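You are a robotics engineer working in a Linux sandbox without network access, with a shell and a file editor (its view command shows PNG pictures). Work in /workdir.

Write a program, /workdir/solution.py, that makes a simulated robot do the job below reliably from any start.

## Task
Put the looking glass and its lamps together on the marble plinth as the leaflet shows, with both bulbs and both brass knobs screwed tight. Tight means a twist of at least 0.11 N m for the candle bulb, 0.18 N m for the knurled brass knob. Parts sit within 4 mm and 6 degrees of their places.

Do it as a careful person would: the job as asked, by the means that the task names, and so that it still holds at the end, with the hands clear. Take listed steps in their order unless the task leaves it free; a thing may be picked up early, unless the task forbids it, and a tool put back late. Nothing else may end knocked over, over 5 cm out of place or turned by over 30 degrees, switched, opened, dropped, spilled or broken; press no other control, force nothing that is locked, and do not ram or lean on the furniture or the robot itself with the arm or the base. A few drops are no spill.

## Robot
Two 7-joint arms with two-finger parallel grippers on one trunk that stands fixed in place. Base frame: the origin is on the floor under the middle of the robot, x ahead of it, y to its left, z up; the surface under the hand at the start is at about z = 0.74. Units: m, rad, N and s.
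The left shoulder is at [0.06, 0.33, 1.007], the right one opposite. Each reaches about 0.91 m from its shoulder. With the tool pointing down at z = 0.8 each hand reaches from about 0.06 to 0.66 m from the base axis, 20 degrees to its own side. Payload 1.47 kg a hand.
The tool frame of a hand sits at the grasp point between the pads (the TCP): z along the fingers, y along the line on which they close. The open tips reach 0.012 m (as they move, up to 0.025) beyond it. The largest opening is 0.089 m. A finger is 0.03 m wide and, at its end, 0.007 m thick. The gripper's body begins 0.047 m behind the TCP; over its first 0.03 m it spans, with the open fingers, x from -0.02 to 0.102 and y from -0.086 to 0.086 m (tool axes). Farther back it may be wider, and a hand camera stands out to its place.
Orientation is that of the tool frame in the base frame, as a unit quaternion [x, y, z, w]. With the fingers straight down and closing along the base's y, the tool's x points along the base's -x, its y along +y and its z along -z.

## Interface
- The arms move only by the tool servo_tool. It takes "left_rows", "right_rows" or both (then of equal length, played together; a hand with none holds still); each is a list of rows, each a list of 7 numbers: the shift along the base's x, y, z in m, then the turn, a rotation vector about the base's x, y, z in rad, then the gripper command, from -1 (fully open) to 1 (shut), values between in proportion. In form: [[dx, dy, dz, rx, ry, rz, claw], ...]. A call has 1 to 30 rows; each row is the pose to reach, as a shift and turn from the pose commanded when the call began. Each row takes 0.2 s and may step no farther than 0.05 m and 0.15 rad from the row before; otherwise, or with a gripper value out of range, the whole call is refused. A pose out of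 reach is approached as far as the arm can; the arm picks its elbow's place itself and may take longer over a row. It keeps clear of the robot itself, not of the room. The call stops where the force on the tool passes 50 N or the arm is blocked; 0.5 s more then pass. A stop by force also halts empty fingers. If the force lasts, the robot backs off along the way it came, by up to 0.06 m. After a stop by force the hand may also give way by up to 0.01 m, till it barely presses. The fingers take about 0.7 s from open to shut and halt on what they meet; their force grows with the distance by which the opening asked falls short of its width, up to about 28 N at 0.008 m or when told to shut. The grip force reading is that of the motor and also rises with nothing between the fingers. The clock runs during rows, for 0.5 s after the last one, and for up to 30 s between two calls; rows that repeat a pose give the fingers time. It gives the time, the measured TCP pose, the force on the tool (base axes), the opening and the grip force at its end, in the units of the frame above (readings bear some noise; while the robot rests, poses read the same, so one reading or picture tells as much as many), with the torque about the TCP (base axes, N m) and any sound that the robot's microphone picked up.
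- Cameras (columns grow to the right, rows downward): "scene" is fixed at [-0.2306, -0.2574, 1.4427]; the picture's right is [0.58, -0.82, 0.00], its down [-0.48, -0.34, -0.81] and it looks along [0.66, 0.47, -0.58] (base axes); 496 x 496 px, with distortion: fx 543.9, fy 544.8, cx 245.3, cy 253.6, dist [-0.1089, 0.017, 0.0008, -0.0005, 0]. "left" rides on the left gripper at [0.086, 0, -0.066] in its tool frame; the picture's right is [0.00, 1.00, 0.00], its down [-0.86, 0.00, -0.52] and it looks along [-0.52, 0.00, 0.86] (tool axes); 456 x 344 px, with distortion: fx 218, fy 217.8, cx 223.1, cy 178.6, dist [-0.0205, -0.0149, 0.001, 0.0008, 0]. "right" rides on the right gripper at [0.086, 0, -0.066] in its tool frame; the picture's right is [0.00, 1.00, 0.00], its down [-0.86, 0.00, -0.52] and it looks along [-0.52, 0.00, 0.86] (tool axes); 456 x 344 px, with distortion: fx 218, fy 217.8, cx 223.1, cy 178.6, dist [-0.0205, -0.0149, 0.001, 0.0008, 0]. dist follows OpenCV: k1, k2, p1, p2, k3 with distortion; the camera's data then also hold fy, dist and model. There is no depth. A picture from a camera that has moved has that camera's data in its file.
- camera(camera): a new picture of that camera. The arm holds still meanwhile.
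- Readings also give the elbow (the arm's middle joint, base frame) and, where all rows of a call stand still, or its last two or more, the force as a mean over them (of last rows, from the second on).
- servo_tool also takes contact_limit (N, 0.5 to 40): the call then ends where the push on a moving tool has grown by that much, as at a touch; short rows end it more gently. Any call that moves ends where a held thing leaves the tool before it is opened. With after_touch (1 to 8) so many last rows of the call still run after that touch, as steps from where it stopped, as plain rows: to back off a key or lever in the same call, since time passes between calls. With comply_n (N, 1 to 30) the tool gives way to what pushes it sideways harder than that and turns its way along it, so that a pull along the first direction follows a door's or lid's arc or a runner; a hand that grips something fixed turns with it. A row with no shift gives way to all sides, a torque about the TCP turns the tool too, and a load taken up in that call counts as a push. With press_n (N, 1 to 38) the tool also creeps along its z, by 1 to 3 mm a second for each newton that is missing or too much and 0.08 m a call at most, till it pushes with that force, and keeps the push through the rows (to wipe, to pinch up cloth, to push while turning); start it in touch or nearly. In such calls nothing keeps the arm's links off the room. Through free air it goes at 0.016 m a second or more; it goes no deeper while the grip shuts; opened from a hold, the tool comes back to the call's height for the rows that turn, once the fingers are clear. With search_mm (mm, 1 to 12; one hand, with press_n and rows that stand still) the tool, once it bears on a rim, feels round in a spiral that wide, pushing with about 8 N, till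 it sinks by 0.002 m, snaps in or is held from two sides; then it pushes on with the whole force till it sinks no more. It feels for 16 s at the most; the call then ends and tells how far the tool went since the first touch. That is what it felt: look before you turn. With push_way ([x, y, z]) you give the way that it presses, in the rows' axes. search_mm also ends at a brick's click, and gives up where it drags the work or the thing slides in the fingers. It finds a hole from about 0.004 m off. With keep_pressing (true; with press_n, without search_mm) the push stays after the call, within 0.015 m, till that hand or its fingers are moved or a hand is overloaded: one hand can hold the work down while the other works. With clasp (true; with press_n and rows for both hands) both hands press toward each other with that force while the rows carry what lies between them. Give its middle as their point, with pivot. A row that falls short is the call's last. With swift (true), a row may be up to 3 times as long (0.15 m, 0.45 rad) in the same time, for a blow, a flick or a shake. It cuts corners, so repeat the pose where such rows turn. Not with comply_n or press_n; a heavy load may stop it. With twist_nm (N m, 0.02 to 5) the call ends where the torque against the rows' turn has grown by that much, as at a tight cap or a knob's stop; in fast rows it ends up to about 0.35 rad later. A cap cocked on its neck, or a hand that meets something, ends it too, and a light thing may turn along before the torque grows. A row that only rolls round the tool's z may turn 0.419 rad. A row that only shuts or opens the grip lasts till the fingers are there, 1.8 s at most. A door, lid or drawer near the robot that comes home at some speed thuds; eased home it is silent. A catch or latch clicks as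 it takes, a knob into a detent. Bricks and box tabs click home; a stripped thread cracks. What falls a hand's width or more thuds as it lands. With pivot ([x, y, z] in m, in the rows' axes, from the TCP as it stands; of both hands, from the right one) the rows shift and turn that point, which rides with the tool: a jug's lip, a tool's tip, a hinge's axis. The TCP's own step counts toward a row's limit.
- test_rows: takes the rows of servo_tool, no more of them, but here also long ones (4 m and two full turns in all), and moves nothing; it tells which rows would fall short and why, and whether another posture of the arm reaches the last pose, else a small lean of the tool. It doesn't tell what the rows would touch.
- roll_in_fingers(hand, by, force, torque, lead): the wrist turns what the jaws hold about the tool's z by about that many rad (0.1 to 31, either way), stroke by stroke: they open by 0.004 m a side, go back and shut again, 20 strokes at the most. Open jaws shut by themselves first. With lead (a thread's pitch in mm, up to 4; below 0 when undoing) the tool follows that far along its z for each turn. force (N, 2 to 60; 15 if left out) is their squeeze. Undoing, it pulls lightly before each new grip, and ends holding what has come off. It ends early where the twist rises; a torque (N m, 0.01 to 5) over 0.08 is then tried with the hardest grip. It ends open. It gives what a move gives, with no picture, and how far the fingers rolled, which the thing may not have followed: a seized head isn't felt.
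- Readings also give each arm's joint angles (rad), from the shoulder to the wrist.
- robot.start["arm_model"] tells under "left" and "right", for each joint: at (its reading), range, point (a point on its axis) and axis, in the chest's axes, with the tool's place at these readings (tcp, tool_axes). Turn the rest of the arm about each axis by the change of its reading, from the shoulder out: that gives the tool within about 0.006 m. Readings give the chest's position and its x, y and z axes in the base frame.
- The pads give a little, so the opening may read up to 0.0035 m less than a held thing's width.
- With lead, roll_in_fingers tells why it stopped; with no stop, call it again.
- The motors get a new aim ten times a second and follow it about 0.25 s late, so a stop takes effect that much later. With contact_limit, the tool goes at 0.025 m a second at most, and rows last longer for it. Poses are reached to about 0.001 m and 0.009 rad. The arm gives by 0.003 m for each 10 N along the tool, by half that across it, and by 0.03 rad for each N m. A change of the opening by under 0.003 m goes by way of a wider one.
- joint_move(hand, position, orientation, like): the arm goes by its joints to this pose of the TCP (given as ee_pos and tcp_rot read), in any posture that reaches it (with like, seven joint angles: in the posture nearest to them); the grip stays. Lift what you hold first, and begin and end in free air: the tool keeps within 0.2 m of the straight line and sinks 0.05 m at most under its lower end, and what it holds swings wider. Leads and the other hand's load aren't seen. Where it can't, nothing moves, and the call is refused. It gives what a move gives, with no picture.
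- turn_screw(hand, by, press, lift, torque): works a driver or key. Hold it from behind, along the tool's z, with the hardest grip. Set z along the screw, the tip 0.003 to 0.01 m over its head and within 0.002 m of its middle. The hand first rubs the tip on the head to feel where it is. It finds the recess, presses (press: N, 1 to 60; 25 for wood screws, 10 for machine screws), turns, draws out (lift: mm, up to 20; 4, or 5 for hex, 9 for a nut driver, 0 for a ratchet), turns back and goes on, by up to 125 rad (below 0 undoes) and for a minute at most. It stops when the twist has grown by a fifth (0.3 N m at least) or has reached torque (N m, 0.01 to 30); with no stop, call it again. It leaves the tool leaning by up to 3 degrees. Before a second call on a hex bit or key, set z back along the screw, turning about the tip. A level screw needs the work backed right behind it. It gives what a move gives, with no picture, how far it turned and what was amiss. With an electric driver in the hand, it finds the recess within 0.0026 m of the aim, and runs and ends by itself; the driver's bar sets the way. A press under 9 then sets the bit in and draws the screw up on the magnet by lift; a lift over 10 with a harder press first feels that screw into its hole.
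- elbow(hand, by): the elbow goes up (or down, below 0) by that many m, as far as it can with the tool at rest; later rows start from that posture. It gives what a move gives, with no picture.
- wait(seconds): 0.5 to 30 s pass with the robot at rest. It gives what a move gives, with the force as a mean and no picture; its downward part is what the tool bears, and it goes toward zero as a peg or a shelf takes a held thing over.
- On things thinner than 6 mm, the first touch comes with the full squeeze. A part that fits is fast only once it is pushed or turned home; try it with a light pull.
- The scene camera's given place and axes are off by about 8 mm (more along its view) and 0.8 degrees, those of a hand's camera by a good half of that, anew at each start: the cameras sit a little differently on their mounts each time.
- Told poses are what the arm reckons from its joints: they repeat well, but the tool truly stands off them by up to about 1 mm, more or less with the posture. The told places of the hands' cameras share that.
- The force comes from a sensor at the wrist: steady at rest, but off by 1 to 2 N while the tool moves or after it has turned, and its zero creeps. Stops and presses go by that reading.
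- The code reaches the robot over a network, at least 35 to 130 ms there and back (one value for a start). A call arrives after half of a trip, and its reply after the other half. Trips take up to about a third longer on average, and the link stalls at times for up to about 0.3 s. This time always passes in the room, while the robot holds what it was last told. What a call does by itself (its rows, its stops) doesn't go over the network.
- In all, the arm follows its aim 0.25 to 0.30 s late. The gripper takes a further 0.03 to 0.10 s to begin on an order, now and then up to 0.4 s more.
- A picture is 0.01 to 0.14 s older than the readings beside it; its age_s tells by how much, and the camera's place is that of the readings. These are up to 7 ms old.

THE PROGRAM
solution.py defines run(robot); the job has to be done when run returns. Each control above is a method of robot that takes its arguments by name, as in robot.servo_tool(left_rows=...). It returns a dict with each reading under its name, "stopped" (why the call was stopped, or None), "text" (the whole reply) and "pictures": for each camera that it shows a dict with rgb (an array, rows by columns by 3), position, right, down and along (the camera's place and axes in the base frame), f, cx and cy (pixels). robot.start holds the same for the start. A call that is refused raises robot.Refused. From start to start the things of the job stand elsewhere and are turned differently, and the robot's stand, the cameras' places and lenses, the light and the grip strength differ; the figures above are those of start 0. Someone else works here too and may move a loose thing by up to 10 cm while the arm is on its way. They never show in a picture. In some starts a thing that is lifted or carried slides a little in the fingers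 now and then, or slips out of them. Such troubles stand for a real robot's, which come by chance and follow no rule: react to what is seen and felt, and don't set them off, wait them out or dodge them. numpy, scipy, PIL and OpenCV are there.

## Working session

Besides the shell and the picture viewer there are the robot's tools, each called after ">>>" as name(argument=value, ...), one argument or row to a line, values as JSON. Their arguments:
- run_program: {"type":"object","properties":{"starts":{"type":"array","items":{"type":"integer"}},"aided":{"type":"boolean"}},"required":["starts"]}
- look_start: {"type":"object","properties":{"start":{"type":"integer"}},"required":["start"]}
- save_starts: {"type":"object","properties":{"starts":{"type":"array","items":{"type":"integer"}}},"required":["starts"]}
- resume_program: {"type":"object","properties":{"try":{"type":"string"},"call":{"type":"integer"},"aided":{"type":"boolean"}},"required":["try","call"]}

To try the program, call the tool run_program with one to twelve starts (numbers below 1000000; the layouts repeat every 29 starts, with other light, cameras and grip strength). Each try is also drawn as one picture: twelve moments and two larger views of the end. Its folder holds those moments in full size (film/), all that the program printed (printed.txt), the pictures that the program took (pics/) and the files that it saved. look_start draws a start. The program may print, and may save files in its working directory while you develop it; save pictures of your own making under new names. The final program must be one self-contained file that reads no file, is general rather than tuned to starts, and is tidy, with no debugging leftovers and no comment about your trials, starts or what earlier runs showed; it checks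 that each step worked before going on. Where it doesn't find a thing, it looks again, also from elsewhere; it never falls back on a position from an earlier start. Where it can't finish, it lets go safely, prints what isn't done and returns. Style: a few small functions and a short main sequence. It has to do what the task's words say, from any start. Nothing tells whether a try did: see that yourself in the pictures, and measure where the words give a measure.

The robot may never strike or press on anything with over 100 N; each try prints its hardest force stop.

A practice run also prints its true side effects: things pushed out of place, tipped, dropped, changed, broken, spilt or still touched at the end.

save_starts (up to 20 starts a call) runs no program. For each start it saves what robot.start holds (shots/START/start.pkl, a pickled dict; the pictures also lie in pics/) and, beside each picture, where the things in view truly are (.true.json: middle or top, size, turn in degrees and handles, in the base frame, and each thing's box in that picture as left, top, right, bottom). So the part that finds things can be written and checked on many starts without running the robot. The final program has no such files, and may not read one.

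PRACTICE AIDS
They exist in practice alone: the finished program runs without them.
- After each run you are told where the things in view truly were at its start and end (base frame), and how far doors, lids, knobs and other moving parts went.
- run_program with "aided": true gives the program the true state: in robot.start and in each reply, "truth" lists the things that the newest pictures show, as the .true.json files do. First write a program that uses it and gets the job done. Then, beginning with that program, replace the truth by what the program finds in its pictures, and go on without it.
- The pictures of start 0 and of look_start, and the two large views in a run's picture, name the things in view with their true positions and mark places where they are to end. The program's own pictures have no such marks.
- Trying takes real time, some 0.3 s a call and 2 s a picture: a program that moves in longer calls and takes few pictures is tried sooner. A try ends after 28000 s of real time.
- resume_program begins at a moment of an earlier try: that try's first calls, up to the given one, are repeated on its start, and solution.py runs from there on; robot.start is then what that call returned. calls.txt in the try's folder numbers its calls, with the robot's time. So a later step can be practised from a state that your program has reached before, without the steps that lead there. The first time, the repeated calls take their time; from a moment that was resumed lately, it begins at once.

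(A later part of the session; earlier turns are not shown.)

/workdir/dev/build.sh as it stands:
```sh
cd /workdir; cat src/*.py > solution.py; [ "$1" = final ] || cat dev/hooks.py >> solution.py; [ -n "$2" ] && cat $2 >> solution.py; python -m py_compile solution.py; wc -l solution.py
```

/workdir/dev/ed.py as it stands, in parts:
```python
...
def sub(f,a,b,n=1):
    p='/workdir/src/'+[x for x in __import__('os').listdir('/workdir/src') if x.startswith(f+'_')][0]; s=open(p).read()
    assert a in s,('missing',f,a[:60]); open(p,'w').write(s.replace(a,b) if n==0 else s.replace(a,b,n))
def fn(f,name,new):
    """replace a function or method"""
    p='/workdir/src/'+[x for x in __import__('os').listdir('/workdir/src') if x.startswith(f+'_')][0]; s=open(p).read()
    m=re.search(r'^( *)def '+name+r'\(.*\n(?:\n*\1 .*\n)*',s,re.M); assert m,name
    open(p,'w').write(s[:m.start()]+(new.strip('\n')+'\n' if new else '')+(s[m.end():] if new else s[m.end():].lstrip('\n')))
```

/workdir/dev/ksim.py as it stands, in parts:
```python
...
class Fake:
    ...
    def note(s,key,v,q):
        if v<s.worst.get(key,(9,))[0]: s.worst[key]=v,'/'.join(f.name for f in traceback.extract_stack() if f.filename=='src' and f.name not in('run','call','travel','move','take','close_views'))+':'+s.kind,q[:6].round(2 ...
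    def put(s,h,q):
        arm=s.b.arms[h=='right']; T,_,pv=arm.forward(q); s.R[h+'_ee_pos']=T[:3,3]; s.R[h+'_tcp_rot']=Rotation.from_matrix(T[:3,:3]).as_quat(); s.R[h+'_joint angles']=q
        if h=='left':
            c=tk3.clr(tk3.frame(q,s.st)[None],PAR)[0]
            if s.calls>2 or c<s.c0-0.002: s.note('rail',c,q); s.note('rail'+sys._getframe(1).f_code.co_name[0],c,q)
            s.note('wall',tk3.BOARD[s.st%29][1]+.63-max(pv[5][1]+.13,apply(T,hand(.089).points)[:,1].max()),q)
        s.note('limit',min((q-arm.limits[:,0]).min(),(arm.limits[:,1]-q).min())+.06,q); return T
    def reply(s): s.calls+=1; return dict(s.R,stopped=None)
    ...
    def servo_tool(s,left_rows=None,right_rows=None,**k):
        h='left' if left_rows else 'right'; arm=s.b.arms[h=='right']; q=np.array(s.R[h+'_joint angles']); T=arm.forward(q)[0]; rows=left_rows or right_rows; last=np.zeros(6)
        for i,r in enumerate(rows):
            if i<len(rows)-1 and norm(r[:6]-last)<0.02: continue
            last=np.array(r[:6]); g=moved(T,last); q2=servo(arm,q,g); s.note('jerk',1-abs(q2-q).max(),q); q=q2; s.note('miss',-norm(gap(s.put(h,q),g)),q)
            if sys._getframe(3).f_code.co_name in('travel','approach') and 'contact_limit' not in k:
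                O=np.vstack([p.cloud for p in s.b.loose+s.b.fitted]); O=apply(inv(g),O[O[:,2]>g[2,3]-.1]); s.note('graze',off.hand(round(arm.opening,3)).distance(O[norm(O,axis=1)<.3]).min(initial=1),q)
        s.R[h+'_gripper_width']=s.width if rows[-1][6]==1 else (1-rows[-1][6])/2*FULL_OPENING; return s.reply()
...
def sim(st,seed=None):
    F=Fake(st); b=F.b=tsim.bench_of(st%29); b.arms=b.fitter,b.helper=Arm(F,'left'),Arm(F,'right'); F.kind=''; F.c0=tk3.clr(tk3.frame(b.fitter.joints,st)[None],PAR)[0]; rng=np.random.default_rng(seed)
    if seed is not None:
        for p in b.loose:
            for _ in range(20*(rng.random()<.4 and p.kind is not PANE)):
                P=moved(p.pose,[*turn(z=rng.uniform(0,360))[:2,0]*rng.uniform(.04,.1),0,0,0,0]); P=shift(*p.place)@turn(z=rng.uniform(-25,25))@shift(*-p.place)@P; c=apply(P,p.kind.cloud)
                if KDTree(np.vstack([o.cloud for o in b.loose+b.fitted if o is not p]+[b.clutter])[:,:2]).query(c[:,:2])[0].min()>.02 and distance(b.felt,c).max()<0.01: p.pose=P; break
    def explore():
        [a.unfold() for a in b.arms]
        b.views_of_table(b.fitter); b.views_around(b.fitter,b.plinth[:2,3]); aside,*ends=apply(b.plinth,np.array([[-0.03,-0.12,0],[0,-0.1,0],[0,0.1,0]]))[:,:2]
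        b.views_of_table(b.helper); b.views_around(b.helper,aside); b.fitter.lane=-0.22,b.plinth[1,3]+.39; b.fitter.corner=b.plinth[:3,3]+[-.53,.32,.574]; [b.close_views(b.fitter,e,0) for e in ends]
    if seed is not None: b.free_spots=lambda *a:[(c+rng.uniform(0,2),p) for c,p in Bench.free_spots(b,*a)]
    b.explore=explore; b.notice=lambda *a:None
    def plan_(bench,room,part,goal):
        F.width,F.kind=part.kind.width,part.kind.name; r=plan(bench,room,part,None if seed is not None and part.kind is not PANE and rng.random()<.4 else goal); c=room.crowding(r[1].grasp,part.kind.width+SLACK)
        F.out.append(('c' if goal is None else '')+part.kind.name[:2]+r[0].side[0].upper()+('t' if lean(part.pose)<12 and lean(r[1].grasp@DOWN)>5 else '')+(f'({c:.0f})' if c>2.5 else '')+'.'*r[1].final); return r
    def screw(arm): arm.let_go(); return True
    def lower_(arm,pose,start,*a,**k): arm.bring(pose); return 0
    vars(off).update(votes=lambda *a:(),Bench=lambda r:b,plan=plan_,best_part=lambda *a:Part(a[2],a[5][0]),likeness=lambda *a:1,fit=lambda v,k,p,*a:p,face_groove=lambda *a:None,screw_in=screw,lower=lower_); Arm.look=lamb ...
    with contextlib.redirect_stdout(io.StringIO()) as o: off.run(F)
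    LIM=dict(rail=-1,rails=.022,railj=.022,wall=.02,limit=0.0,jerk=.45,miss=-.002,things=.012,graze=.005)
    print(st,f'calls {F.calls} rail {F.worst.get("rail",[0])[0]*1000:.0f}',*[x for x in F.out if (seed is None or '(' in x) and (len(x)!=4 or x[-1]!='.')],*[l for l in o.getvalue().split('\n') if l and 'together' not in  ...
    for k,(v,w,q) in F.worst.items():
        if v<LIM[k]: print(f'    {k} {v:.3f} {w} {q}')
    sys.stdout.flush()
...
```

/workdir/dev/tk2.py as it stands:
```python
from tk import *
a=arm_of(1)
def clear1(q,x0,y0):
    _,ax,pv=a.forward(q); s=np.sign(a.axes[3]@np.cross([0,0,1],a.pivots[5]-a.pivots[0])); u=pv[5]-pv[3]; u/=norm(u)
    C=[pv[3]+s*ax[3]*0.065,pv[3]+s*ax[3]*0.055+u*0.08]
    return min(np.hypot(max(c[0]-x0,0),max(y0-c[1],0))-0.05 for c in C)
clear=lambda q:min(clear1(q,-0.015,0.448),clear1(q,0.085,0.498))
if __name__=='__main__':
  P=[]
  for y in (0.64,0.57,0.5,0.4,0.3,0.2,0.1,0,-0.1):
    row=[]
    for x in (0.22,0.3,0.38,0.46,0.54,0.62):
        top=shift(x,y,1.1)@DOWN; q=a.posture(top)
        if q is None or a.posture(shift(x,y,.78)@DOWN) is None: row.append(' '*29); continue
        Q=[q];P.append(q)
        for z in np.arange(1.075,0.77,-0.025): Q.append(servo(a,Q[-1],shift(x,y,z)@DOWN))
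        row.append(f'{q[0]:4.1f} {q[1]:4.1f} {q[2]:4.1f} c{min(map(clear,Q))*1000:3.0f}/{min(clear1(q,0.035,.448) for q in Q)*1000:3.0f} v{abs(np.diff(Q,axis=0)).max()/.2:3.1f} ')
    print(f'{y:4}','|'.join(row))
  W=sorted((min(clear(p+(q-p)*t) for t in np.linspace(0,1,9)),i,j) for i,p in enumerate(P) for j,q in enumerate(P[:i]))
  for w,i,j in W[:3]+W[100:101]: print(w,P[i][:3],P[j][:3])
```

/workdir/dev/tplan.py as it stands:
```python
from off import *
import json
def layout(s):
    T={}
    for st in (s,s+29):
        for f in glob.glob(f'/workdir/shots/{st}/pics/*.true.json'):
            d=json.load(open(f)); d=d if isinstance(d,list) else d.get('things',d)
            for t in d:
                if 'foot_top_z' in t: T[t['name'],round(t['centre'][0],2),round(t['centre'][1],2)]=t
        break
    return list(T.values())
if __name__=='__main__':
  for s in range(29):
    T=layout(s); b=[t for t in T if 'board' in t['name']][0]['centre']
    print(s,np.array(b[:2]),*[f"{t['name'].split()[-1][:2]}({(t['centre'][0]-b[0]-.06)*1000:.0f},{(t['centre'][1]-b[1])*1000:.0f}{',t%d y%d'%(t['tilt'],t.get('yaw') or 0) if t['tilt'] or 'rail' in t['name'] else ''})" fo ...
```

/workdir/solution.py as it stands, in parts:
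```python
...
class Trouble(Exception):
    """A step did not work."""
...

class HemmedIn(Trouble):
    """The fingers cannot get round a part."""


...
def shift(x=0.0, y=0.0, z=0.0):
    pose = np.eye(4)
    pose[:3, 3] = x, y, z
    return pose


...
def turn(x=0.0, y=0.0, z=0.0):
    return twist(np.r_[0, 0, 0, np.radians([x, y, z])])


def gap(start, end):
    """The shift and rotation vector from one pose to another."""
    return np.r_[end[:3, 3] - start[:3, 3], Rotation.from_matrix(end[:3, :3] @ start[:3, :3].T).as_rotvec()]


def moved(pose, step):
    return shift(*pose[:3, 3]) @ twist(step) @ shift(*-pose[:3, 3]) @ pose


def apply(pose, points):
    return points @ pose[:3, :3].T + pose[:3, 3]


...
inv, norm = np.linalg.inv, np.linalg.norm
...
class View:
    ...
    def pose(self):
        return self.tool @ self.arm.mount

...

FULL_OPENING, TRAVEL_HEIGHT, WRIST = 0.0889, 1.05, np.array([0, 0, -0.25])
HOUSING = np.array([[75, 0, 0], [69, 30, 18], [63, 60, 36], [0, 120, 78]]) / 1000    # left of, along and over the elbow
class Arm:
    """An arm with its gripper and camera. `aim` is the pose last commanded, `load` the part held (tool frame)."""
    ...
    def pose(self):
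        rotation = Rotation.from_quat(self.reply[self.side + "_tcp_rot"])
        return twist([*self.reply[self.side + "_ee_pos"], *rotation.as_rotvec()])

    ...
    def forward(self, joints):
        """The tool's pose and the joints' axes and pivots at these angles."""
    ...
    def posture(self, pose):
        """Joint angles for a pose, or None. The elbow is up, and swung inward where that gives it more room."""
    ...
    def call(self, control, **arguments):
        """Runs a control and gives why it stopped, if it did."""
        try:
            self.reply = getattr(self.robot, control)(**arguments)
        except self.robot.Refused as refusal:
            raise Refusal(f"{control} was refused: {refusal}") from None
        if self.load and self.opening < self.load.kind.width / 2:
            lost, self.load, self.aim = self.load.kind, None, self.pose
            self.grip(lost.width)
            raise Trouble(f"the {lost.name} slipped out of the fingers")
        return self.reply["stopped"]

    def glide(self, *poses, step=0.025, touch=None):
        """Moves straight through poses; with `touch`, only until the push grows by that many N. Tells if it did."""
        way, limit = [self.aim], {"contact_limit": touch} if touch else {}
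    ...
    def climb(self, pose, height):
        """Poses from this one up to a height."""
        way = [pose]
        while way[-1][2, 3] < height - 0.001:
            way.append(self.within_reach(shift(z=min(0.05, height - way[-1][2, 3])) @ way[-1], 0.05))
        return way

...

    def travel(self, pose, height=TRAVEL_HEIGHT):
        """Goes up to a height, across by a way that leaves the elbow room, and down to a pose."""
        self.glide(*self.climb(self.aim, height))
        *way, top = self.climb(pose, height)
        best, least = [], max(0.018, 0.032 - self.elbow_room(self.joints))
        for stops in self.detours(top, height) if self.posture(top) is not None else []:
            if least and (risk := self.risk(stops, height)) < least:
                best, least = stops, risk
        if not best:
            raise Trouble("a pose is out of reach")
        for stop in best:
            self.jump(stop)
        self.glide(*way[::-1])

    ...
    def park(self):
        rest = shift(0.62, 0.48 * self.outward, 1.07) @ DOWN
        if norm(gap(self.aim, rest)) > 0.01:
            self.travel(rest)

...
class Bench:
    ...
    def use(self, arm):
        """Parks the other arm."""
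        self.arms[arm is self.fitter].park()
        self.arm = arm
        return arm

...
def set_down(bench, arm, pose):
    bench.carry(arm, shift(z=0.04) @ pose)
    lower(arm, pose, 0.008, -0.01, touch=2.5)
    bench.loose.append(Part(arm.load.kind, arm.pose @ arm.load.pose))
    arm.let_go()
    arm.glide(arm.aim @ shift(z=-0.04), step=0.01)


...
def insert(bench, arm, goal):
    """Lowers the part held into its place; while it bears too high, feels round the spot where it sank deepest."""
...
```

```bash
cd /workdir && cat > dev/x.py <<'EOF'

def run(robot):
    print(robot.start['right_ee_pos'], robot.start['right_joint angles'])
    r = robot.test_rows(right_rows=[[0, 0, 0.025 * i, 0, 0, 0, 0] for i in range(1, 10)])
    print(r['text'][:700])
    r = robot.servo_tool(right_rows=[[0, 0, 0.025 * i, 0, 0, 0, 0] for i in range(1, 10)])
    print('STOPPED', r['stopped'], r['right_ee_pos'])
    print(r['text'][:400])
EOF
cat src/*.py dev/x.py > solution.py; cat /tmp/k21.txt
```

```text
21 calls 380 rail 34 buL(3) poL poL raLt
```

>>> resume_program(
  try="040_start224",
  call=179,
)

```text
start 224: the program ran to its end; ended at 369 s after 2 calls; force stops 0; side effects: none; picture: runs/042_start224/film.png
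truly, at the start (base frame, m): frosted lamp shade middle [0.422, -0.21, 0.805], turned -68.0 degrees; grooved post middle [0.425, 0.468, 0.758], turned -90.0 degrees; frosted lamp shade middle [0.565, -0.134, 0.805], turned 81.0 degrees; grooved post middle [0.425, 0.398, 0.758], turned -90.0 degrees; two-sided mirror pane middle [0.585, 0.403, 0.823], turned -90.0 degrees; top rail middle [0.348, 0.301, 0.756], turned -176.0 degrees; candle bulb middle [0.603, 0.037, 0.794], turned -103.0 degrees; knurled brass knob middle [0.312, -0.057, 0.762], turned -31.0 degrees; candle bulb middle [0.657, -0.031, 0.766], turned -152.0 degrees; knurled brass knob middle [0.303, 0.061, 0.762], turned -161.0 degrees; marble plinth middle [0.515, 0.118, 0.778], turned -90.0 degrees; green felt board middle [0.455, 0.118, 0.756], turned -90.0 degrees; looking glass leaflet middle [0.764, 0.125, 0.873], turned -87.0 degrees
truly, at the end (base frame, m): frosted lamp shade middle [0.422, -0.21, 0.805], turned -68.0 degrees; grooved post middle [0.425, 0.468, 0.758], turned -90.0 degrees; frosted lamp shade middle [0.565, -0.134, 0.805], turned 81.0 degrees; grooved post middle [0.425, 0.398, 0.758], turned -90.0 degrees; two-sided mirror pane middle [0.585, 0.403, 0.823], turned -90.0 degrees; top rail middle [0.348, 0.301, 0.756], turned -176.0 degrees; candle bulb middle [0.515, -0.016, 0.836], turned 168.0 degrees; knurled brass knob middle [0.312, -0.057, 0.762], turned -31.0 degrees; candle bulb middle [0.37, 0.011, 0.794], turned 157.0 degrees; knurled brass knob middle [0.303, 0.061, 0.762], turned -161.0 degrees; green felt board middle [0.455, 0.118, 0.756], turned -90.0 degrees; marble plinth middle [0.515, 0.118, 0.778], turned -90.0 degrees; looking glass leaflet middle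 [0.766, 0.125, 0.873], turned -87.0 degrees
[0.3342, 0.0456, 0.8112] [1.358, 0.843, 0.051, 1.67, -0.963, 1.744, 2.651]
right hand would fall short: row 4, 5, 6, 7, 8, 9 (row 4: the arm would meet the other arm; short by 0.023 m and 0.0 rad; no clear posture reaches the last pose from here; it does with the tool turned by [0.192, 0.192, 0.0] rad about the base axes)
STOPPED None [0.3349, 0.0456, 0.8885]
t: 369.4
left_ee_pos: [0.6201, 0.48, 1.0706]
left_tcp_rot: [1.0, 0.0, -0.002, -0.001]
left_force: [-0.1, -0.4, 0.0]
left_moment: [0.07, -0.01, 0.01]
left_gripper_width: 0.0884
left_finger_force: 0.0
left_joint angles: [-0.295, 0.384, 0.047, 1.243, -0.019, 1.518, -0.251]
left_elbow: [0.2119, 0.3739, 1.2588]
right_ee_pos: [0.3349, 0.0456, 0.8885]
right_tcp_rot: [0.722, -0.301, 0.576, 0.238]
right_fo
```

```bash
cd /workdir; cat > dev/x.py <<'EOF'

def run(robot):
    arm = Arm(robot, 'right')
    other = arm.shoulder * [1, -1, 1]
    print(arm.shoulder, Arm(robot, 'left').shoulder)
    rng = np.random.default_rng(0)
    out = []
    for i in range(70):
        P = shift(rng.uniform(-.02, .08), rng.uniform(-.06, .06), 0) @ moved(arm.aim, [0, 0, 0, 0, 0, rng.uniform(-.1, .7)]) @ turn(y=rng.uniform(-15, 15))
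        q = arm.posture(P)
        if q is None:
            continue
        way = arm.climb(P, 1.08)
        r = robot.test_rows(right_rows=[[*gap(arm.aim, p).tolist(), 0] for p in way])
        pv = arm.forward(q)[2]
        w = apply(P, WRIST)
        m = re.search(r'\(row \d+: ([^;]*)', r['text'])
        out.append((round(norm((pv[5] - other)[:2]), 3), round(norm((w - other)[:2]), 3), w.round(2).tolist(), m[1] if m else 'ok'))
    for o in sorted(out)[:36]:
        print(*o)
    print([o for o in sorted(out)[36:] if o[3] != 'ok'])
    r = robot.servo_tool(right_rows=[[0, 0, 0.025 * i, 0, 0, 0, 0] for i in range(1, 10)])
    print('STOPPED', r['stopped'], r['right_ee_pos'], list(r))
    print(r['text'][700:])
    r = robot.servo_tool(right_rows=[[0, 0, -0.02, 0, 0, 0, 0]])
    print('STOPPED', r['stopped'], r['right_ee_pos'])
EOF
cat src/*.py dev/x.py > solution.py
```

```text
(no output)
```

>>> resume_program(
  try="040_start224",
  call=179,
)

```text
start 224: the program ran to its end; ended at 378 s after 41 calls; force stops 0; side effects: none; picture: runs/043_start224/film.png
truly, at the start (base frame, m): frosted lamp shade middle [0.422, -0.21, 0.805], turned -68.0 degrees; grooved post middle [0.425, 0.468, 0.758], turned -90.0 degrees; frosted lamp shade middle [0.565, -0.134, 0.805], turned 81.0 degrees; grooved post middle [0.425, 0.398, 0.758], turned -90.0 degrees; two-sided mirror pane middle [0.585, 0.403, 0.823], turned -90.0 degrees; top rail middle [0.348, 0.301, 0.756], turned -176.0 degrees; candle bulb middle [0.603, 0.037, 0.794], turned -103.0 degrees; knurled brass knob middle [0.312, -0.057, 0.762], turned -31.0 degrees; candle bulb middle [0.657, -0.031, 0.766], turned -152.0 degrees; knurled brass knob middle [0.303,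 0.061, 0.762], turned -161.0 degrees; marble plinth middle [0.515, 0.118, 0.778], turned -90.0 degrees; green felt board middle [0.455, 0.118, 0.756], turned -90.0 degrees; looking glass leaflet middle [0.764, 0.125, 0.873], turned -87.0 degrees
truly, at the end (base frame, m): frosted lamp shade middle [0.422, -0.21, 0.805], turned -68.0 degrees; grooved post middle [0.425, 0.468, 0.758], turned -90.0 degrees; frosted lamp shade middle [0.565, -0.134, 0.805], turned 81.0 degrees; grooved post middle [0.425, 0.398, 0.758], turned -90.0 degrees; two-sided mirror pane middle [0.585, 0.403, 0.823], turned -90.0 degrees; top rail middle [0.348, 0.301, 0.756], turned -176.0 degrees; candle bulb middle [0.515, -0.016, 0.836], turned 168.0 degrees; knurled brass knob middle [0.312, -0.057, 0.762], turned -31.0 degrees; candle bulb middle [0.37, 0.011, 0.794], turned 157.0 degrees; knurled brass knob middle [0.303, 0.061, 0.762], turned -161.0 degrees; green felt board middle [0.455, 0.118, 0.756], turned -90.0 degrees; marble plinth middle [0.515, 0.118, 0.778], turned -90.0 degrees; looking glass leaflet middle [0.766, 0.125, 0.873], turned -87.0 degrees
[ 0.0601 -0.33    1.007 ] [0.0601 0.33   1.007 ]
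0.447 0.14 [0.11, 0.2, 0.8] the arm would meet the other arm
0.456 0.139 [0.19, 0.28, 0.83] the arm would meet the other arm
0.457 0.216 [0.07, 0.11, 0.81] ok
0.458 0.138 [0.16, 0.23, 0.81] the arm would meet the other arm
0.468 0.186 [0.08, 0.15, 0.83] ok
0.469 0.205 [0.08, 0.13, 0.8] ok
0.47 0.222 [0.08, 0.11, 0.81] ok
0.48 0.188 [0.12, 0.15, 0.81] ok
0.483 0.166 [0.13, 0.18, 0.81] the arm would meet the other arm
0.49 0.188 [0.13, 0.16, 0.81] ok
0.49 0.196 [0.2, 0.19, 0.8] ok
0.503 0.131 [0.13, 0.22, 0.84] the arm would meet the other arm
0.507 0.131 [0.17, 0.25, 0.85] the arm would meet the other arm
0.509 0.21 [0.16, 0.15, 0.81] ok
0.515 0.174 [0.17, 0.19, 0.84] the arm would meet the other arm
0.525 0.153 [0.2, 0.26, 0.86] the arm would meet the other arm
0.526 0.204 [0.2, 0.18, 0.82] ok
0.532 0.245 [0.12, 0.09, 0.81] ok
0.533 0.222 [0.18, 0.14, 0.81] ok
0.534 0.204 [0.17, 0.16, 0.83] ok
0.55 0.145 [0.14, 0.21, 0.88] the arm would meet the other arm
0.551 0.126 [0.16, 0.25, 0.88] the arm would meet the other arm
0.558 0.155 [0.2, 0.27, 0.88] the arm would meet the other arm
0.56 0.13 [0.12, 0.22, 0.89] the arm would meet the other arm
0.56 0.17 [0.19, 0.22, 0.86] the arm would meet the other arm
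0.568 0.216 [0.22, 0.19, 0.85] ok
0.57 0.158 [0.19, 0.24, 0.88] the arm would meet the other arm
0.572 0.19 [0.19, 0.19, 0.86] ok
0.595 0.196 [0.2, 0.19, 0.88] ok
0.596 0.315 [0.12, 0.02, 0.86] ok
0.599 0.194 [0.2, 0.2, 0.88] ok
0.601 0.2 [0.21, 0.2, 0.88] ok
0.629 0.279 [0.11, 0.06, 0.9] ok
0.632 0.165 [0.19, 0.23, 0.92] the arm would meet the other arm
0.65 0.262 [0.15, 0.08, 0.92] ok
0.686 0.225 [0.23, 0.19, 0.93] ok
[]
STOPPED None [0.3349, 0.0457, 0.8887] ['stopped', 'text', 't', 'left_ee_pos', 'left_tcp_rot', 'left_force', 'left_moment', 'left_gripper_width', 'left_finger_force', 'left_joint angles', 'left_elbow', 'right_ee_pos', 'right_tcp_rot', 'right_force', 'right_moment', 'right_gripper_width', 'right_finger_force', 'right_joint angles', 'right_elbow', 'right hand out of reach, approached as far as the arm can', "right joints allow a turn about the tool's z of", 'chest position', 'chest axes', 'pictures']
ould meet the other arm; short by 0.023 m and 0.0 rad)
right joints allow a turn about the tool's z of: [0.524, -1.222]
chest position: [0.0001, -0.0, 1.007]
chest axes: [[1.0, 0.0, 0.0], [0.0, 1.0, 0.0], [0.0, 0.0, 1.0]]
STOPPED None [0.3346, 0.0457, 0.8689]
```

```bash
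cd /workdir && cp dev/solution_040.py solution.py && diff -r src dev/src_040 && echo src-unchanged; cat dev/hooks.py | head -70; grep -l "as far as the arm can" runs/*/printed.txt runs/*/*.txt 2>/dev/null | sort -u | head; ls runs/038_start215
```

```text
src-unchanged


# ================================================================ DEV HOOKS
import sys as _sys, pickle as _pk, time as _time, traceback as _tb, os as _os
np.set_printoptions(precision=4, suppress=True, linewidth=220)
cv2.setNumThreads(1)
_S = dict(truth=[], n=0, t=0, calls=0, troubles=0, cap=4500, log=None)
def _log(*a): print(f"[{_S['t']:.0f}|c{_S['calls']}|v{_S['n']}]", *a, file=_S['log'])
def _mid(kind, pose):
    P = kind.points; return apply(pose, (P.min(0) + P.max(0)) / 2)
def _cmp(kind, pose):
    c = _mid(kind, pose); T = [t for t in _S['truth'] if t['name'].endswith(kind.name) and 'centre' in t]
    s = f"{kind.name}@{c.round(4)} lean {lean(pose):.1f}"
    if not T: return s
    t = min(T, key=lambda t: norm(t['centre'] - c))
    return s + f" ERR {((c - t['centre']) * 1000).round(1)} true tilt {t.get('tilt')}" + (f" yaw {heading(pose[:,0]):.1f}/{t.get('yaw')}" if kind not in ROUND else '')
def _wrap(owner, name, after=None, before=None):
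    f = owner[name] if isinstance(owner, dict) else getattr(owner, name)
    def g(*a, **k):
        b = before(*a, **k) if before else None
        r = f(*a, **k)
        if after: after(r, b, *a, **k)
        return r
    if isinstance(owner, dict): owner[name] = g
    else: setattr(owner, name, g)
class _Cut(BaseException): pass
class _Robot:
    def __init__(s, r): s.r = r; s.start = r.start; s.Refused = r.Refused
    def __getattr__(s, n):
        def f(**k):
            _S['calls'] += 1
            if _time.time() - _S['t0'] > _S['cap'] or _S['troubles'] > 12: raise _Cut()
            try: r = getattr(s.r, n)(**k)
            except s.r.Refused as e: _log('REFUSED', n, str(k)[:600], e); raise
            if n == 'camera': _S['truth'] = r.get('truth') or []; _S['pic'] = r['pictures'][k['camera']]
            else:
                _S['t'] = r['t']; h = k.get('hand') or ('left' if 'left_rows' in k else 'right' if 'right_rows' in k else None)
                if h: print(_S['calls'], n, h, r['t'], r[h+'_ee_pos'], 'F', r[h+'_force'], 'M', r[h+'_moment'], 'w', r[h+'_gripper_width'], r[h+'_finger_force'], 'q', r[h+'_joint angles'], 'el', r[h+'_elbow'], r['stopped'] or '', file=_S['raw'])
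                extra = [x for x in r['text'].split('\n') if not x.startswith(('t:', 'left_', 'right_', 'chest', 'head', 'stops so far', 'hardest')) and 'joints allow' not in x and "row's line" not in x]
                if extra: _log('   ', n, h, extra)
            return r
        return f
def _look(v, b, arm):
    tag = [f.name for f in _tb.extract_stack() if f.name not in ('g', '_look', '<listcomp>')][-2:]
    _pk.dump(dict(n=_S['n'], call=_S['calls'], t=_S['t'], tag='/'.join(tag), hand=arm.side, T=arm.pose, w=arm.opening, mount=arm.mount, white=arm.white, truth=_S['truth'],
                  load=arm.load and (arm.load.kind.name, arm.load.pose), pic={**{k: x for k, x in _S['pic'].items() if k != 'rgb'}, 'png': cv2.imencode('.png', _S['pic']['rgb'])[1]}), _S['views']); _S['views'].flush(); _S['n'] += 1
def _state(b): _pk.dump(dict(n=_S['n'], felt=b.felt, steps=b.steps, clutter=b.clutter, plinth=b.plinth, loose=[(p.kind.name, p.pose, p.score) for p in b.loose], fitted=[(p.kind.name, p.pose) for p in b.fitted]), _S['states']); _S['states'].flush()
_G = globals()
_wrap(Arm, 'look', _look)
_wrap(Bench, 'notice', lambda r, old, b, *a: ([_log('  found', f'{p.score:.2f}', _cmp(p.kind, p.pose)) for p in b.loose if p not in old], _state(b)), lambda b, *a: list(b.loose))
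_wrap(Bench, 'survey', before=lambda *a: _log('SURVEY'))
_wrap(_G, 'calibrate', lambda r, b, views, p: _log('calib', views[0].arm.side, r[:3, 3], f'{heading(r[:,0]):.2f}', f'like {likeness(views, PLINTH, r):.2f}'))
_wrap(_G, 'move', before=lambda b, k, g, n: _log('== MOVE', k.name, None if g is None else g[:3, 3], f'real {_time.time()-_S["t0"]:.0f} cpu {_time.process_time():.0f}'))
_wrap(_G, 'plan', lambda r, _, b, room, part, goal: _log('  plan', r[0].side, f'pick {r[1].grasp[:2,3].round(3)} yaw {heading(r[1].grasp[:,0]):.0f} tilt {lean(r[1].grasp@DOWN):.0f} c {room.crowding(r[1].grasp, part.kind.width+SLACK):.1f} ->', r[1].target[:3, 3].round(3), f'lean {lean(r[1].target):.0f}', 'FINAL' if r[1].final else '', 'HEMMED' if part.hemmed else ''))
_wrap(_G, 'approach', lambda r, _, b, room, arm, part, g, views: _log('  approach', 'REPLAN' if r is None else '', _cmp(part.kind, part.pose), 'like', [round(float(likeness([v], part.kind, part.pose)), 2) for v in views[-2:]]))
_wrap(_G, 'lower', lambda r, _, arm, *a, **k: _log(f'  lower -> {r*1000:.1f}', arm.reply[arm.side + '_force']))
_wrap(_G, 'screw_in', lambda r, z, arm, *a: _log('  screw ->', r, f'dz {(arm.pose[2,3]-z)*1000:.1f}'), lambda arm, *a: arm.pose[2, 3])
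def _fitted(p, _, views, kind, goal, axes, *a):
    if axes == [0, 1]: _log('  confirm', f'{likeness(views, kind, p):.2f}', (gap(goal, p)[:3] * 1000).round(1), 'goal', _cmp(kind, goal))
_wrap(_G, 'fit', _fitted)
_wrap(_G, 'square_frame', before=lambda b: _log('  SQUARE', [(t['name'][-4:], t['centre'], t['yaw'], t['tilt']) for t in _S['truth'] if t['name'][-4:] in ('post', 'rail')]))
def assemble(b, _f=assemble):
    _S['bench'] = b
    try: _f(b)
    except Exception: _log('Error', _tb.format_exc()); raise
_oi = Trouble.__init__
Trouble.__init__ = lambda s, *a: (_oi(s, *a), _log('TROUBLE', *a), _S.update(troubles=_S['troubles'] + 1))[0]
_run = run
def run(robot):
    _S.update(log=open('log.txt', 'w', buffering=1), raw=open('raw.txt', 'w', buffering=1), views=open('views.pkl', 'wb'), states=open('states.pkl', 'wb'), t0=_time.time())
runs/043_start224/printed.txt
calls.txt
film
film.png
log.txt
pics
printed.txt
raw.txt
solution.py
states.pkl
views.pkl
```

```bash
cd /workdir && grep -n "climb(\|in_lane\|can_descend\|\.lane" src/*.py; cat dev/ed.py
```

```text
src/d_arm.py:20:        self.lane = -0.22, 0.55             # how far toward its own side the wrist may go, near the trunk
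src/d_arm.py:158:    def climb(self, pose, height):
src/d_arm.py:165:    def in_lane(self, pose):
src/d_arm.py:168:        inner, outer = self.lane[0], self.lane[1] + np.clip(ahead - 0.42, 0, 0.08)
src/d_arm.py:171:    def can_descend(self, pose):
src/d_arm.py:174:        above, behind = self.climb(shift(z=0.06) @ pose, 1.11), self.climb(pose @ shift(z=-0.04), TRAVEL_HEIGHT)
src/d_arm.py:180:        joints = self.posture(pose) if self.in_lane(pose) else None
src/d_arm.py:184:        return forearm[0, 2] > TABLE + 0.09 and obstacles.query(forearm)[0].min() > 0.075 and self.can_descend(pose)
src/d_arm.py:189:        halfway = self.climb(self.forward((self.joints + self.posture(pose)) / 2)[0], height)[-1]
src/d_arm.py:196:        self.glide(*self.climb(self.aim, height))
src/d_arm.py:197:        *way, top = self.climb(pose, height)
src/e_bench.py:55:            over = shift(max(x, 0.23), np.clip(y * arm.outward, *arm.lane) * arm.outward) @ turn(z=yaw) @ DOWN
src/e_bench.py:57:            pose = low if self.clear_height(low[:2, 3], 0) <= height and arm.can_descend(low) else high
src/e_bench.py:90:        self.fitter.lane = self.fitter.lane[0], self.plinth[1, 3] + 0.39
src/f_task.py:8:    bench.use(arm).glide(*arm.climb(arm.aim, TRAVEL_HEIGHT))
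src/f_task.py:68:            bench.use(arm).glide(*arm.climb(arm.aim, TRAVEL_HEIGHT))
import re
def sub(f,a,b,n=1):
    p='/workdir/src/'+[x for x in __import__('os').listdir('/workdir/src') if x.startswith(f+'_')][0]; s=open(p).read()
    assert a in s,('missing',f,a[:60]); open(p,'w').write(s.replace(a,b) if n==0 else s.replace(a,b,n))
def fn(f,name,new):
    """replace a function or method"""
    p='/workdir/src/'+[x for x in __import__('os').listdir('/workdir/src') if x.startswith(f+'_')][0]; s=open(p).read()
    m=re.search(r'^( *)def '+name+r'\(.*\n(?:\n*\1 .*\n)*',s,re.M); assert m,name
    open(p,'w').write(s[:m.start()]+(new.strip('\n')+'\n' if new else '')+(s[m.end():] if new else s[m.end():].lstrip('\n')))
```

```bash
cd /workdir && grep -h "as far as the arm can" runs/0{2,3}*/log.txt 2>/dev/null | cut -c1-260 | tail -8; grep -c "as far as the arm can" runs/0*/log.txt 2>/dev/null | grep -v ":0" | tail -20; echo; cat runs/0{25,26,30,31,38}*/log.txt | grep -o "\(servo_tool\|joint_move\|wait\) \(left\|right\|None\) \[.*" | sed -E 's/-?[0-9]+(\.[0-9]+)?/N/g' | cut -c1-200 | sort | uniq -c | sort -rn | head -20
```

```text
      8 servo_tool left ['stopped in row N (left hand): the held thing left the tool; the commanded pose is now the measured one']
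      5 servo_tool left ['the left forearm leant on something, up to N N', 'stopped in row N (left hand): the arm was blocked; the commanded pose is now the measured one']
      3 servo_tool right ['stopped in row N (right hand): the held thing left the tool; the commanded pose is now the measured one']
      3 servo_tool left ['the left forearm leant on something, up to N N', 'stopped in row N (left hand): the arm was blocked (forearm on something outside); the commanded pose is now the measured one']
      3 servo_tool left ['heard: thud', 'stopped in row N (left hand): the held thing left the tool; the commanded pose is now the measured one']
```

```bash
cd /workdir && cat dev/off.py | head -40; cat dev/tsim.py | head -40; head -3 runs/038_start215/raw.txt
```

```text
import sys,glob,pickle,time,types
import numpy as np
np.set_printoptions(precision=3,suppress=True,linewidth=200)
exec(compile(''.join(open(f).read() for f in sorted(glob.glob('/workdir/src/*.py'))),'src','exec'))
from PIL import Image
MOUNT0=shift(0.0863,0,-0.066)@turn(y=-31.13)@turn(z=90)
def load(s):
    D=pickle.load(open(f'/workdir/runs/017_start{s}/survey.pkl' if isinstance(s,int) else s,'rb'))
    A={h:types.SimpleNamespace(side=h,mount=MOUNT0.copy(),white=None,load=None) for h in('left','right')}; V=[]
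    for h in A:
        S=[l for l in D['log'] if l['hand']==h and l['tag']=='survey']
        if S: l=S[4+(h=='right')]; a=A[h]; a.pose=l['T']; a.opening=l['w']; View(a,l['pic'])
    for l in D['log']:
        a=A[l['hand']]; a.pose=l['T']; a.opening=l['w']; v=View(a,l['pic']); v.rgb=l['pic']['rgb']; v.tag=l['tag']; v.truth=l['truth']; V.append(v)
    return A,V
def truths(V):
    T={}
    for v in V:
        for t in v.truth:
            if 'foot_top_z' in t: T[t['name'],round(t['centre'][0],3),round(t['centre'][1],3)]=t
    return list(T.values())
PAL=np.array([(0,110,0),(90,90,160),(200,200,200),(255,255,200),(255,100,255),(200,160,100),(255,220,0),(200,50,0),(0,255,255),(0,0,0)],np.uint8)
def sheet(ims,cols,out='/workdir/v/a.jpg'):
    h=max(i.shape[0] for i in ims)+3; w=max(i.shape[1] for i in ims)+3; M=np.zeros((-(-len(ims)//cols)*h,cols*w,3),np.uint8)
    for k,i in enumerate(ims): M[k//cols*h:k//cols*h+i.shape[0],k%cols*w:k%cols*w+i.shape[1]]=i
    Image.fromarray(M).save(out,quality=92)
def crop(v,kind,pose,size=300,img=None,pad=1.3,dots=True):
    _,px,_,_=outline(v,kind,pose)[:4]; c=(px.min(0)+px.max(0))/2; k=size/(np.ptp(px,axis=0).max()*pad+6); M=np.array([[k,0,size/2-k*c[0]],[0,k,size/2-k*c[1]]])
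    im=cv2.warpAffine(((v.rgb/255.)**.7*255).astype(np.uint8) if img is None else img,M,(size,size),flags=cv2.INTER_CUBIC)
    for p in (px@M[:,:2].T+M[:,2])[:9999*dots]: cv2.circle(im,tuple((p*16).astype(int)),12,(0,255,255),-1,cv2.LINE_AA,4)
    return im
KIND={k.name:k for k in (PLINTH,BULB,SHADE,POST,PANE,RAIL,KNOB)}
def mid(kind,pose):
    P=np.vstack(kind.pieces); return apply(pose,(P.min(0)+P.max(0))/2)
def stream(f):
    f=open(f,'rb')
    while True:
        try: yield pickle.load(f)
        except (EOFError,pickle.UnpicklingError): return
class Run:
# plan the whole job offline from the true layout
from tplan import *
import tk2
cv2.setNumThreads(1)
def bench_of(s):
    b=Bench(types.SimpleNamespace(start=pickle.load(open(f'/workdir/shots/{s}/start.pkl','rb')))); T=layout(s)
    B=np.array([t for t in T if 'felt' in t['name']][0]['centre'][:2]); b.plinth=shift(B[0]+.06,B[1],MARBLE); b.fitted=[Part(PLINTH,b.plinth)]
    b.felt=faces_of(apply(shift(*B),box(160,390,9000))); b.steps=[(faces_of(apply(b.plinth,box(38,163,9000))),MARBLE-FELT),(b.felt,FELT-TABLE)]; b.fitter.lane=-0.22,B[1]+0.39
    b.loose=[Part(POST,shift(B[0]-.13,B[1]+y,.758)@turn(y=90)) for y in(.28,.35)]+[Part(PANE,shift(B[0]+.13,B[1]+.285,FELT)@turn(z=90))]
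    C=[np.zeros((1,3))]
    for t in T:
        k=KIND.get(t['name'].split()[-1])
        if 'leaflet' in t['name']: C.append(apply(shift(*t['centre'][:2])@turn(z=(t['yaw']+180)%180-90),np.array([(-.096+.17*u,v,.74+.265*u) for u in np.linspace(0,1,20) for v in np.linspace(-.21,.21,30)])))
        if k in(BULB,SHADE,KNOB,RAIL):
            R=turn(z=t['yaw']-(90 if t['tilt'] else 0))@turn(y=t['tilt']); b.loose.append(Part(k,shift(*t['centre']-mid(k,R))@R))
    b.clutter=np.vstack(C); return b
def fake_move(b,kind,goal,near):
    b.shunned=[]; part=min((p for p in b.loose if p.kind is kind),key=lambda p:norm(p.place-near)); out=[]
    for _ in range(5):
        room=Room(b,[o for o in b.fitted+b.loose if o is not part]); arm,g,t,final=plan(b,room,part,goal)
        pose=min(grasps(b.steps,part),key=lambda w:norm(w[2]-g))[1]; tool=t@inv(pose)@g
        c=room.crowding(g,kind.width+SLACK),room.crowding(tool,kind.gape); tk2.a=b.fitter
        e=min(tk2.clear1(arm.posture(p),b.plinth[0,3]-.53,b.plinth[1,3]+.33) for x in (g,tool) for p in arm.climb(x,1.1)) if arm is b.fitter else 1
        out.append(arm.side[0].upper()+(f't{lean(g@DOWN):.0f}' if lean(part.pose)<12 and lean(g@DOWN)>5 else '')+(f'({c[0]:.0f},{c[1]:.0f})' if max(c)>2.5 else '')+(f'!e{e*1000:.0f}' if e<0.03 else ''))
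        if final and arm.posture(shift(z=max(ENTRY[kind][0],.07)+.025)@tool) is None: out.append('TOO HIGH')
        part.pose=t
        if final: b.loose.remove(part); b.fitted.append(part)
        if final or goal is None: break
    OUT.append(('clr-' if goal is None else '')+kind.name[:2]+':'+''.join(out))
if __name__=='__main__':
  import off; off.move=fake_move
  for s in eval(sys.argv[1]):
    b=bench_of(s); OUT=[]; t0=time.time()
    try:
        for kind,along,height in STEPS:
            goal=b.plinth@shift(0,along,height)@turn(z=90-90*np.sign(along)); clear_the_way(b,Part(kind,goal)); fake_move(b,kind,goal,goal[:2,3])
    except Trouble as e: OUT.append('TROUBLE '+str(e))
    print(s,' '.join(o for o in OUT if not o.endswith(':L') and o!='po:LL' or 'clr' in o),f'{time.time()-t0:.0f}s',flush=True)
1 servo_tool left 2.5 [0.6204, 0.1449, 1.0704] F [-0.1, -0.4, 0.1] M [0.06, -0.02, 0.0] w 0.0889 0.0 q [0.534, 0.442, -0.312, 1.178, 0.131, 1.541, -2.012] el [0.215, 0.2569, 1.251] 
2 joint_move left 3.7 [0.62, 0.1449, 1.0705] F [0.2, -0.5, 0.4] M [0.08, 0.04, 0.0] w 0.0889 0.0 q [0.319, 0.428, -0.002, 1.176, 0.0, 1.539, -1.941] el [0.221, 0.277, 1.252] 
3 servo_tool right 6.1 [0.6204, -0.1802, 1.0701] F [0.9, -0.5, -0.1] M [0.07, 0.13, -0.01] w 0.0889 0.1 q [0.942, 0.578, -1.058, 1.225, 0.499, 1.604, -2.347] el [0.2042, -0.2102, 1.2379] 
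```

```bash
cd /workdir && grep -l "out of reach," runs/*/log.txt | wc -l; python3 - <<'EOF'
import sys; sys.path.insert(0,'dev')
from ed import *
sub('a','''class HemmedIn(Trouble):''','''class Shortfall(Trouble):
    """The arm went only as far as it could."""


class HemmedIn(Trouble):''')
sub('d','''            raise Trouble(f"the {lost.name} slipped out of the fingers")
''','''            raise Trouble(f"the {lost.name} slipped out of the fingers")
        if "hand out of reach" in self.reply["text"]:
            self.aim = self.pose
            raise Shortfall("the arm fell short of its aim")
''')
fn('d','in_lane','''
    def in_lane(self, pose):
        """Whether the wrist is clear of the trunk, the wall and, also as the hand backs off, the other arm."""
        ahead, aside, _ = apply(pose, WRIST) * [1, self.outward, 1]
        inner, outer = self.lane[0], self.lane[1] + np.clip(ahead - 0.42, 0, 0.08)
        apart = norm((apply(pose @ BACK_OFF, WRIST) - self.shoulder * [1, -1, 1])[:2])
        return ahead > 0.19 and inner < aside < outer and pose[1, 3] * self.outward > inner - 0.05 and apart > 0.21
''')
sub('d','''FULL_OPENING, TRAVEL_HEIGHT, WRIST = 0.0889, 1.05, np.array([0, 0, -0.25])''','''FULL_OPENING, TRAVEL_HEIGHT, WRIST, BACK_OFF = 0.0889, 1.05, np.array([0, 0, -0.25]), shift(z=-0.04)''')
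sub('d','self.climb(pose @ shift(z=-0.04), TRAVEL_HEIGHT)','self.climb(pose @ BACK_OFF, TRAVEL_HEIGHT)')
sub('f','arm.glide(arm.aim @ shift(z=-0.04), step=0.01)','arm.glide(arm.aim @ BACK_OFF, step=0.01)')
sub('d','''    def travel(self, pose, height=TRAVEL_HEIGHT):''','''    def rise(self, height=TRAVEL_HEIGHT):
        """Goes up to a height; where the arm falls short of it, with the tool more upright."""
        try:
            self.glide(*self.climb(self.aim, height))
        except Shortfall:
            righting = np.cross(self.aim[:3, 2], [0, 0, -0.6])
            self.glide(*self.climb(moved(self.aim, [0, 0, 0, *righting]), height))

    def travel(self, pose, height=TRAVEL_HEIGHT):''')
sub('d','''        self.glide(*self.climb(self.aim, height))
        *way, top''','''        self.rise(height)
        *way, top''')
sub('f','bench.use(arm).glide(*arm.climb(arm.aim, TRAVEL_HEIGHT))','bench.use(arm).rise()',0)
EOF
diff -r dev/src_040 src; awk 'length>120' src/*.py
cat > dev/x.py <<'EOF'

def run(robot):
    import pickle
    arm = Arm(robot, 'right')
    m = robot.start['arm_model']['right']
    print('at', m['at'], 'now', arm.joints)
    if norm(np.array(m['at']) - arm.joints) > 0.01:
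        arm.home = shift(*(np.array(m['tcp']) + robot.start['chest position'])); arm.home[:3, :3] = np.array(m['tool_axes']).T
    print('fk miss', gap(arm.forward(arm.joints)[0], arm.pose).round(3), 'in lane', arm.in_lane(arm.pose @ shift(z=0.04)))
    arm.park()
    print(arm.pose[:3, 3], arm.reply['t'])
EOF
cat src/*.py dev/x.py > solution.py
```

```text
0
diff -r dev/src_040/a_base.py src/a_base.py
27a28,31
> class Shortfall(Trouble):
>     """The arm went only as far as it could."""
> 
> 
diff -r dev/src_040/d_arm.py src/d_arm.py
5c5
< FULL_OPENING, TRAVEL_HEIGHT, WRIST = 0.0889, 1.05, np.array([0, 0, -0.25])
---
> FULL_OPENING, TRAVEL_HEIGHT, WRIST, BACK_OFF = 0.0889, 1.05, np.array([0, 0, -0.25]), shift(z=-0.04)
91a92,94
>         if "hand out of reach" in self.reply["text"]:
>             self.aim = self.pose
>             raise Shortfall("the arm fell short of its aim")
166c169
<         """Whether the wrist is clear of the trunk, the other arm and the wall."""
---
>         """Whether the wrist is clear of the trunk, the wall and, also as the hand backs off, the other arm."""
169c172,173
<         return ahead > 0.19 and inner < aside < outer and pose[1, 3] * self.outward > inner - 0.05
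---
>         apart = norm((apply(pose @ BACK_OFF, WRIST) - self.shoulder * [1, -1, 1])[:2])
>         return ahead > 0.19 and inner < aside < outer and pose[1, 3] * self.outward > inner - 0.05 and apart > 0.21
174c178
<         above, behind = self.climb(shift(z=0.06) @ pose, 1.11), self.climb(pose @ shift(z=-0.04), TRAVEL_HEIGHT)
---
>         above, behind = self.climb(shift(z=0.06) @ pose, 1.11), self.climb(pose @ BACK_OFF, TRAVEL_HEIGHT)
193a198,205
>     def rise(self, height=TRAVEL_HEIGHT):
>         """Goes up to a height; where the arm falls short of it, with the tool more upright."""
>         try:
>             self.glide(*self.climb(self.aim, height))
>         except Shortfall:
>             righting = np.cross(self.aim[:3, 2], [0, 0, -0.6])
>             self.glide(*self.climb(moved(self.aim, [0, 0, 0, *righting]), height))
> 
196c208
<         self.glide(*self.climb(self.aim, height))
---
>         self.rise(height)
diff -r dev/src_040/f_task.py src/f_task.py
8c8
<     bench.use(arm).glide(*arm.climb(arm.aim, TRAVEL_HEIGHT))
---
>     bench.use(arm).rise()
68c68
<             bench.use(arm).glide(*arm.climb(arm.aim, TRAVEL_HEIGHT))
---
>             bench.use(arm).rise()
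90c90
<     arm.glide(arm.aim @ shift(z=-0.04), step=0.01)
---
>     arm.glide(arm.aim @ BACK_OFF, step=0.01)
```

>>> resume_program(
  try="040_start224",
  call=179,
)

```text
start 224: the program ran to its end; ended at 376 s after 3 calls; force stops 0; side effects: none; picture: runs/044_start224/film.png
truly, at the start (base frame, m): frosted lamp shade middle [0.422, -0.21, 0.805], turned -68.0 degrees; grooved post middle [0.425, 0.468, 0.758], turned -90.0 degrees; frosted lamp shade middle [0.565, -0.134, 0.805], turned 81.0 degrees; grooved post middle [0.425, 0.398, 0.758], turned -90.0 degrees; two-sided mirror pane middle [0.585, 0.403, 0.823], turned -90.0 degrees; top rail middle [0.348, 0.301, 0.756], turned -176.0 degrees; candle bulb middle [0.603, 0.037, 0.794], turned -103.0 degrees; knurled brass knob middle [0.312, -0.057, 0.762], turned -31.0 degrees; candle bulb middle [0.657, -0.031, 0.766], turned -152.0 degrees; knurled brass knob middle [0.303, 0.061, 0.762], turned -161.0 degrees; marble plinth middle [0.515, 0.118, 0.778], turned -90.0 degrees; green felt board middle [0.455, 0.118, 0.756], turned -90.0 degrees; looking glass leaflet middle [0.764, 0.125, 0.873], turned -87.0 degrees
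truly, at the end (base frame, m): frosted lamp shade middle [0.422, -0.21, 0.805], turned -68.0 degrees; grooved post middle [0.425, 0.468, 0.758], turned -90.0 degrees; frosted lamp shade middle [0.565, -0.134, 0.805], turned 81.0 degrees; grooved post middle [0.425, 0.398, 0.758], turned -90.0 degrees; two-sided mirror pane middle [0.585, 0.403, 0.823], turned -90.0 degrees; top rail middle [0.348, 0.301, 0.756], turned -176.0 degrees; candle bulb middle [0.515, -0.016, 0.836], turned 168.0 degrees; knurled brass knob middle [0.312, -0.057, 0.762], turned -31.0 degrees; candle bulb middle [0.37, 0.011, 0.794], turned 157.0 degrees; knurled brass knob middle [0.303, 0.061, 0.762], turned -161.0 degrees; pink t-shirt middle [0.734, -0.406, 0.781], its own corners (two of the hem, then the upper outer ends) [[0.815, -0.409, 0.745], [0.729, -0.429, 0.746], [0.714, -0.324, 0.755], [0.792, -0.465, 0.75]], the middle of its top edge [0.639, -0.352, 0.745], 16% lying open; small washing tub middle [0.74, -0.402, 0.785], turned 90.0 degrees
at [1.07774, -0.4023, -0.40125, 2.10068, -0.15568, 1.41581, -2.41274] now [ 1.358  0.843  0.051  1.67  -0.963  1.744  2.651]
fk miss [-0. -0. -0.  0.  0.  0.] in lane False
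[ 0.6199 -0.48    1.0695] 376.2
```

```bash
cd /workdir && sh dev/build.sh final && cp solution.py dev/solution_045.py && rm -rf dev/src_045 && cp -r src dev/src_045 && python3 - <<'EOF'
p='/workdir/dev/ksim.py'; s=open(p).read()
if "'apart'" not in s:
    s=s.replace("        s.note('limit',","        s.note('apart',norm((apply(T,WRIST)-arm.shoulder*[1,-1,1])[:2]),q)\n        s.note('limit',",1).replace("LIM=dict(","LIM=dict(apart=.195,")
    open(p,'w').write(s)
EOF
(OMP_NUM_THREADS=1 nohup nice -n 19 python3 dev/ksim.py "range(29)" 500 > /tmp/kall.txt 2>&1 &)
```

```text
1353 solution.py
```

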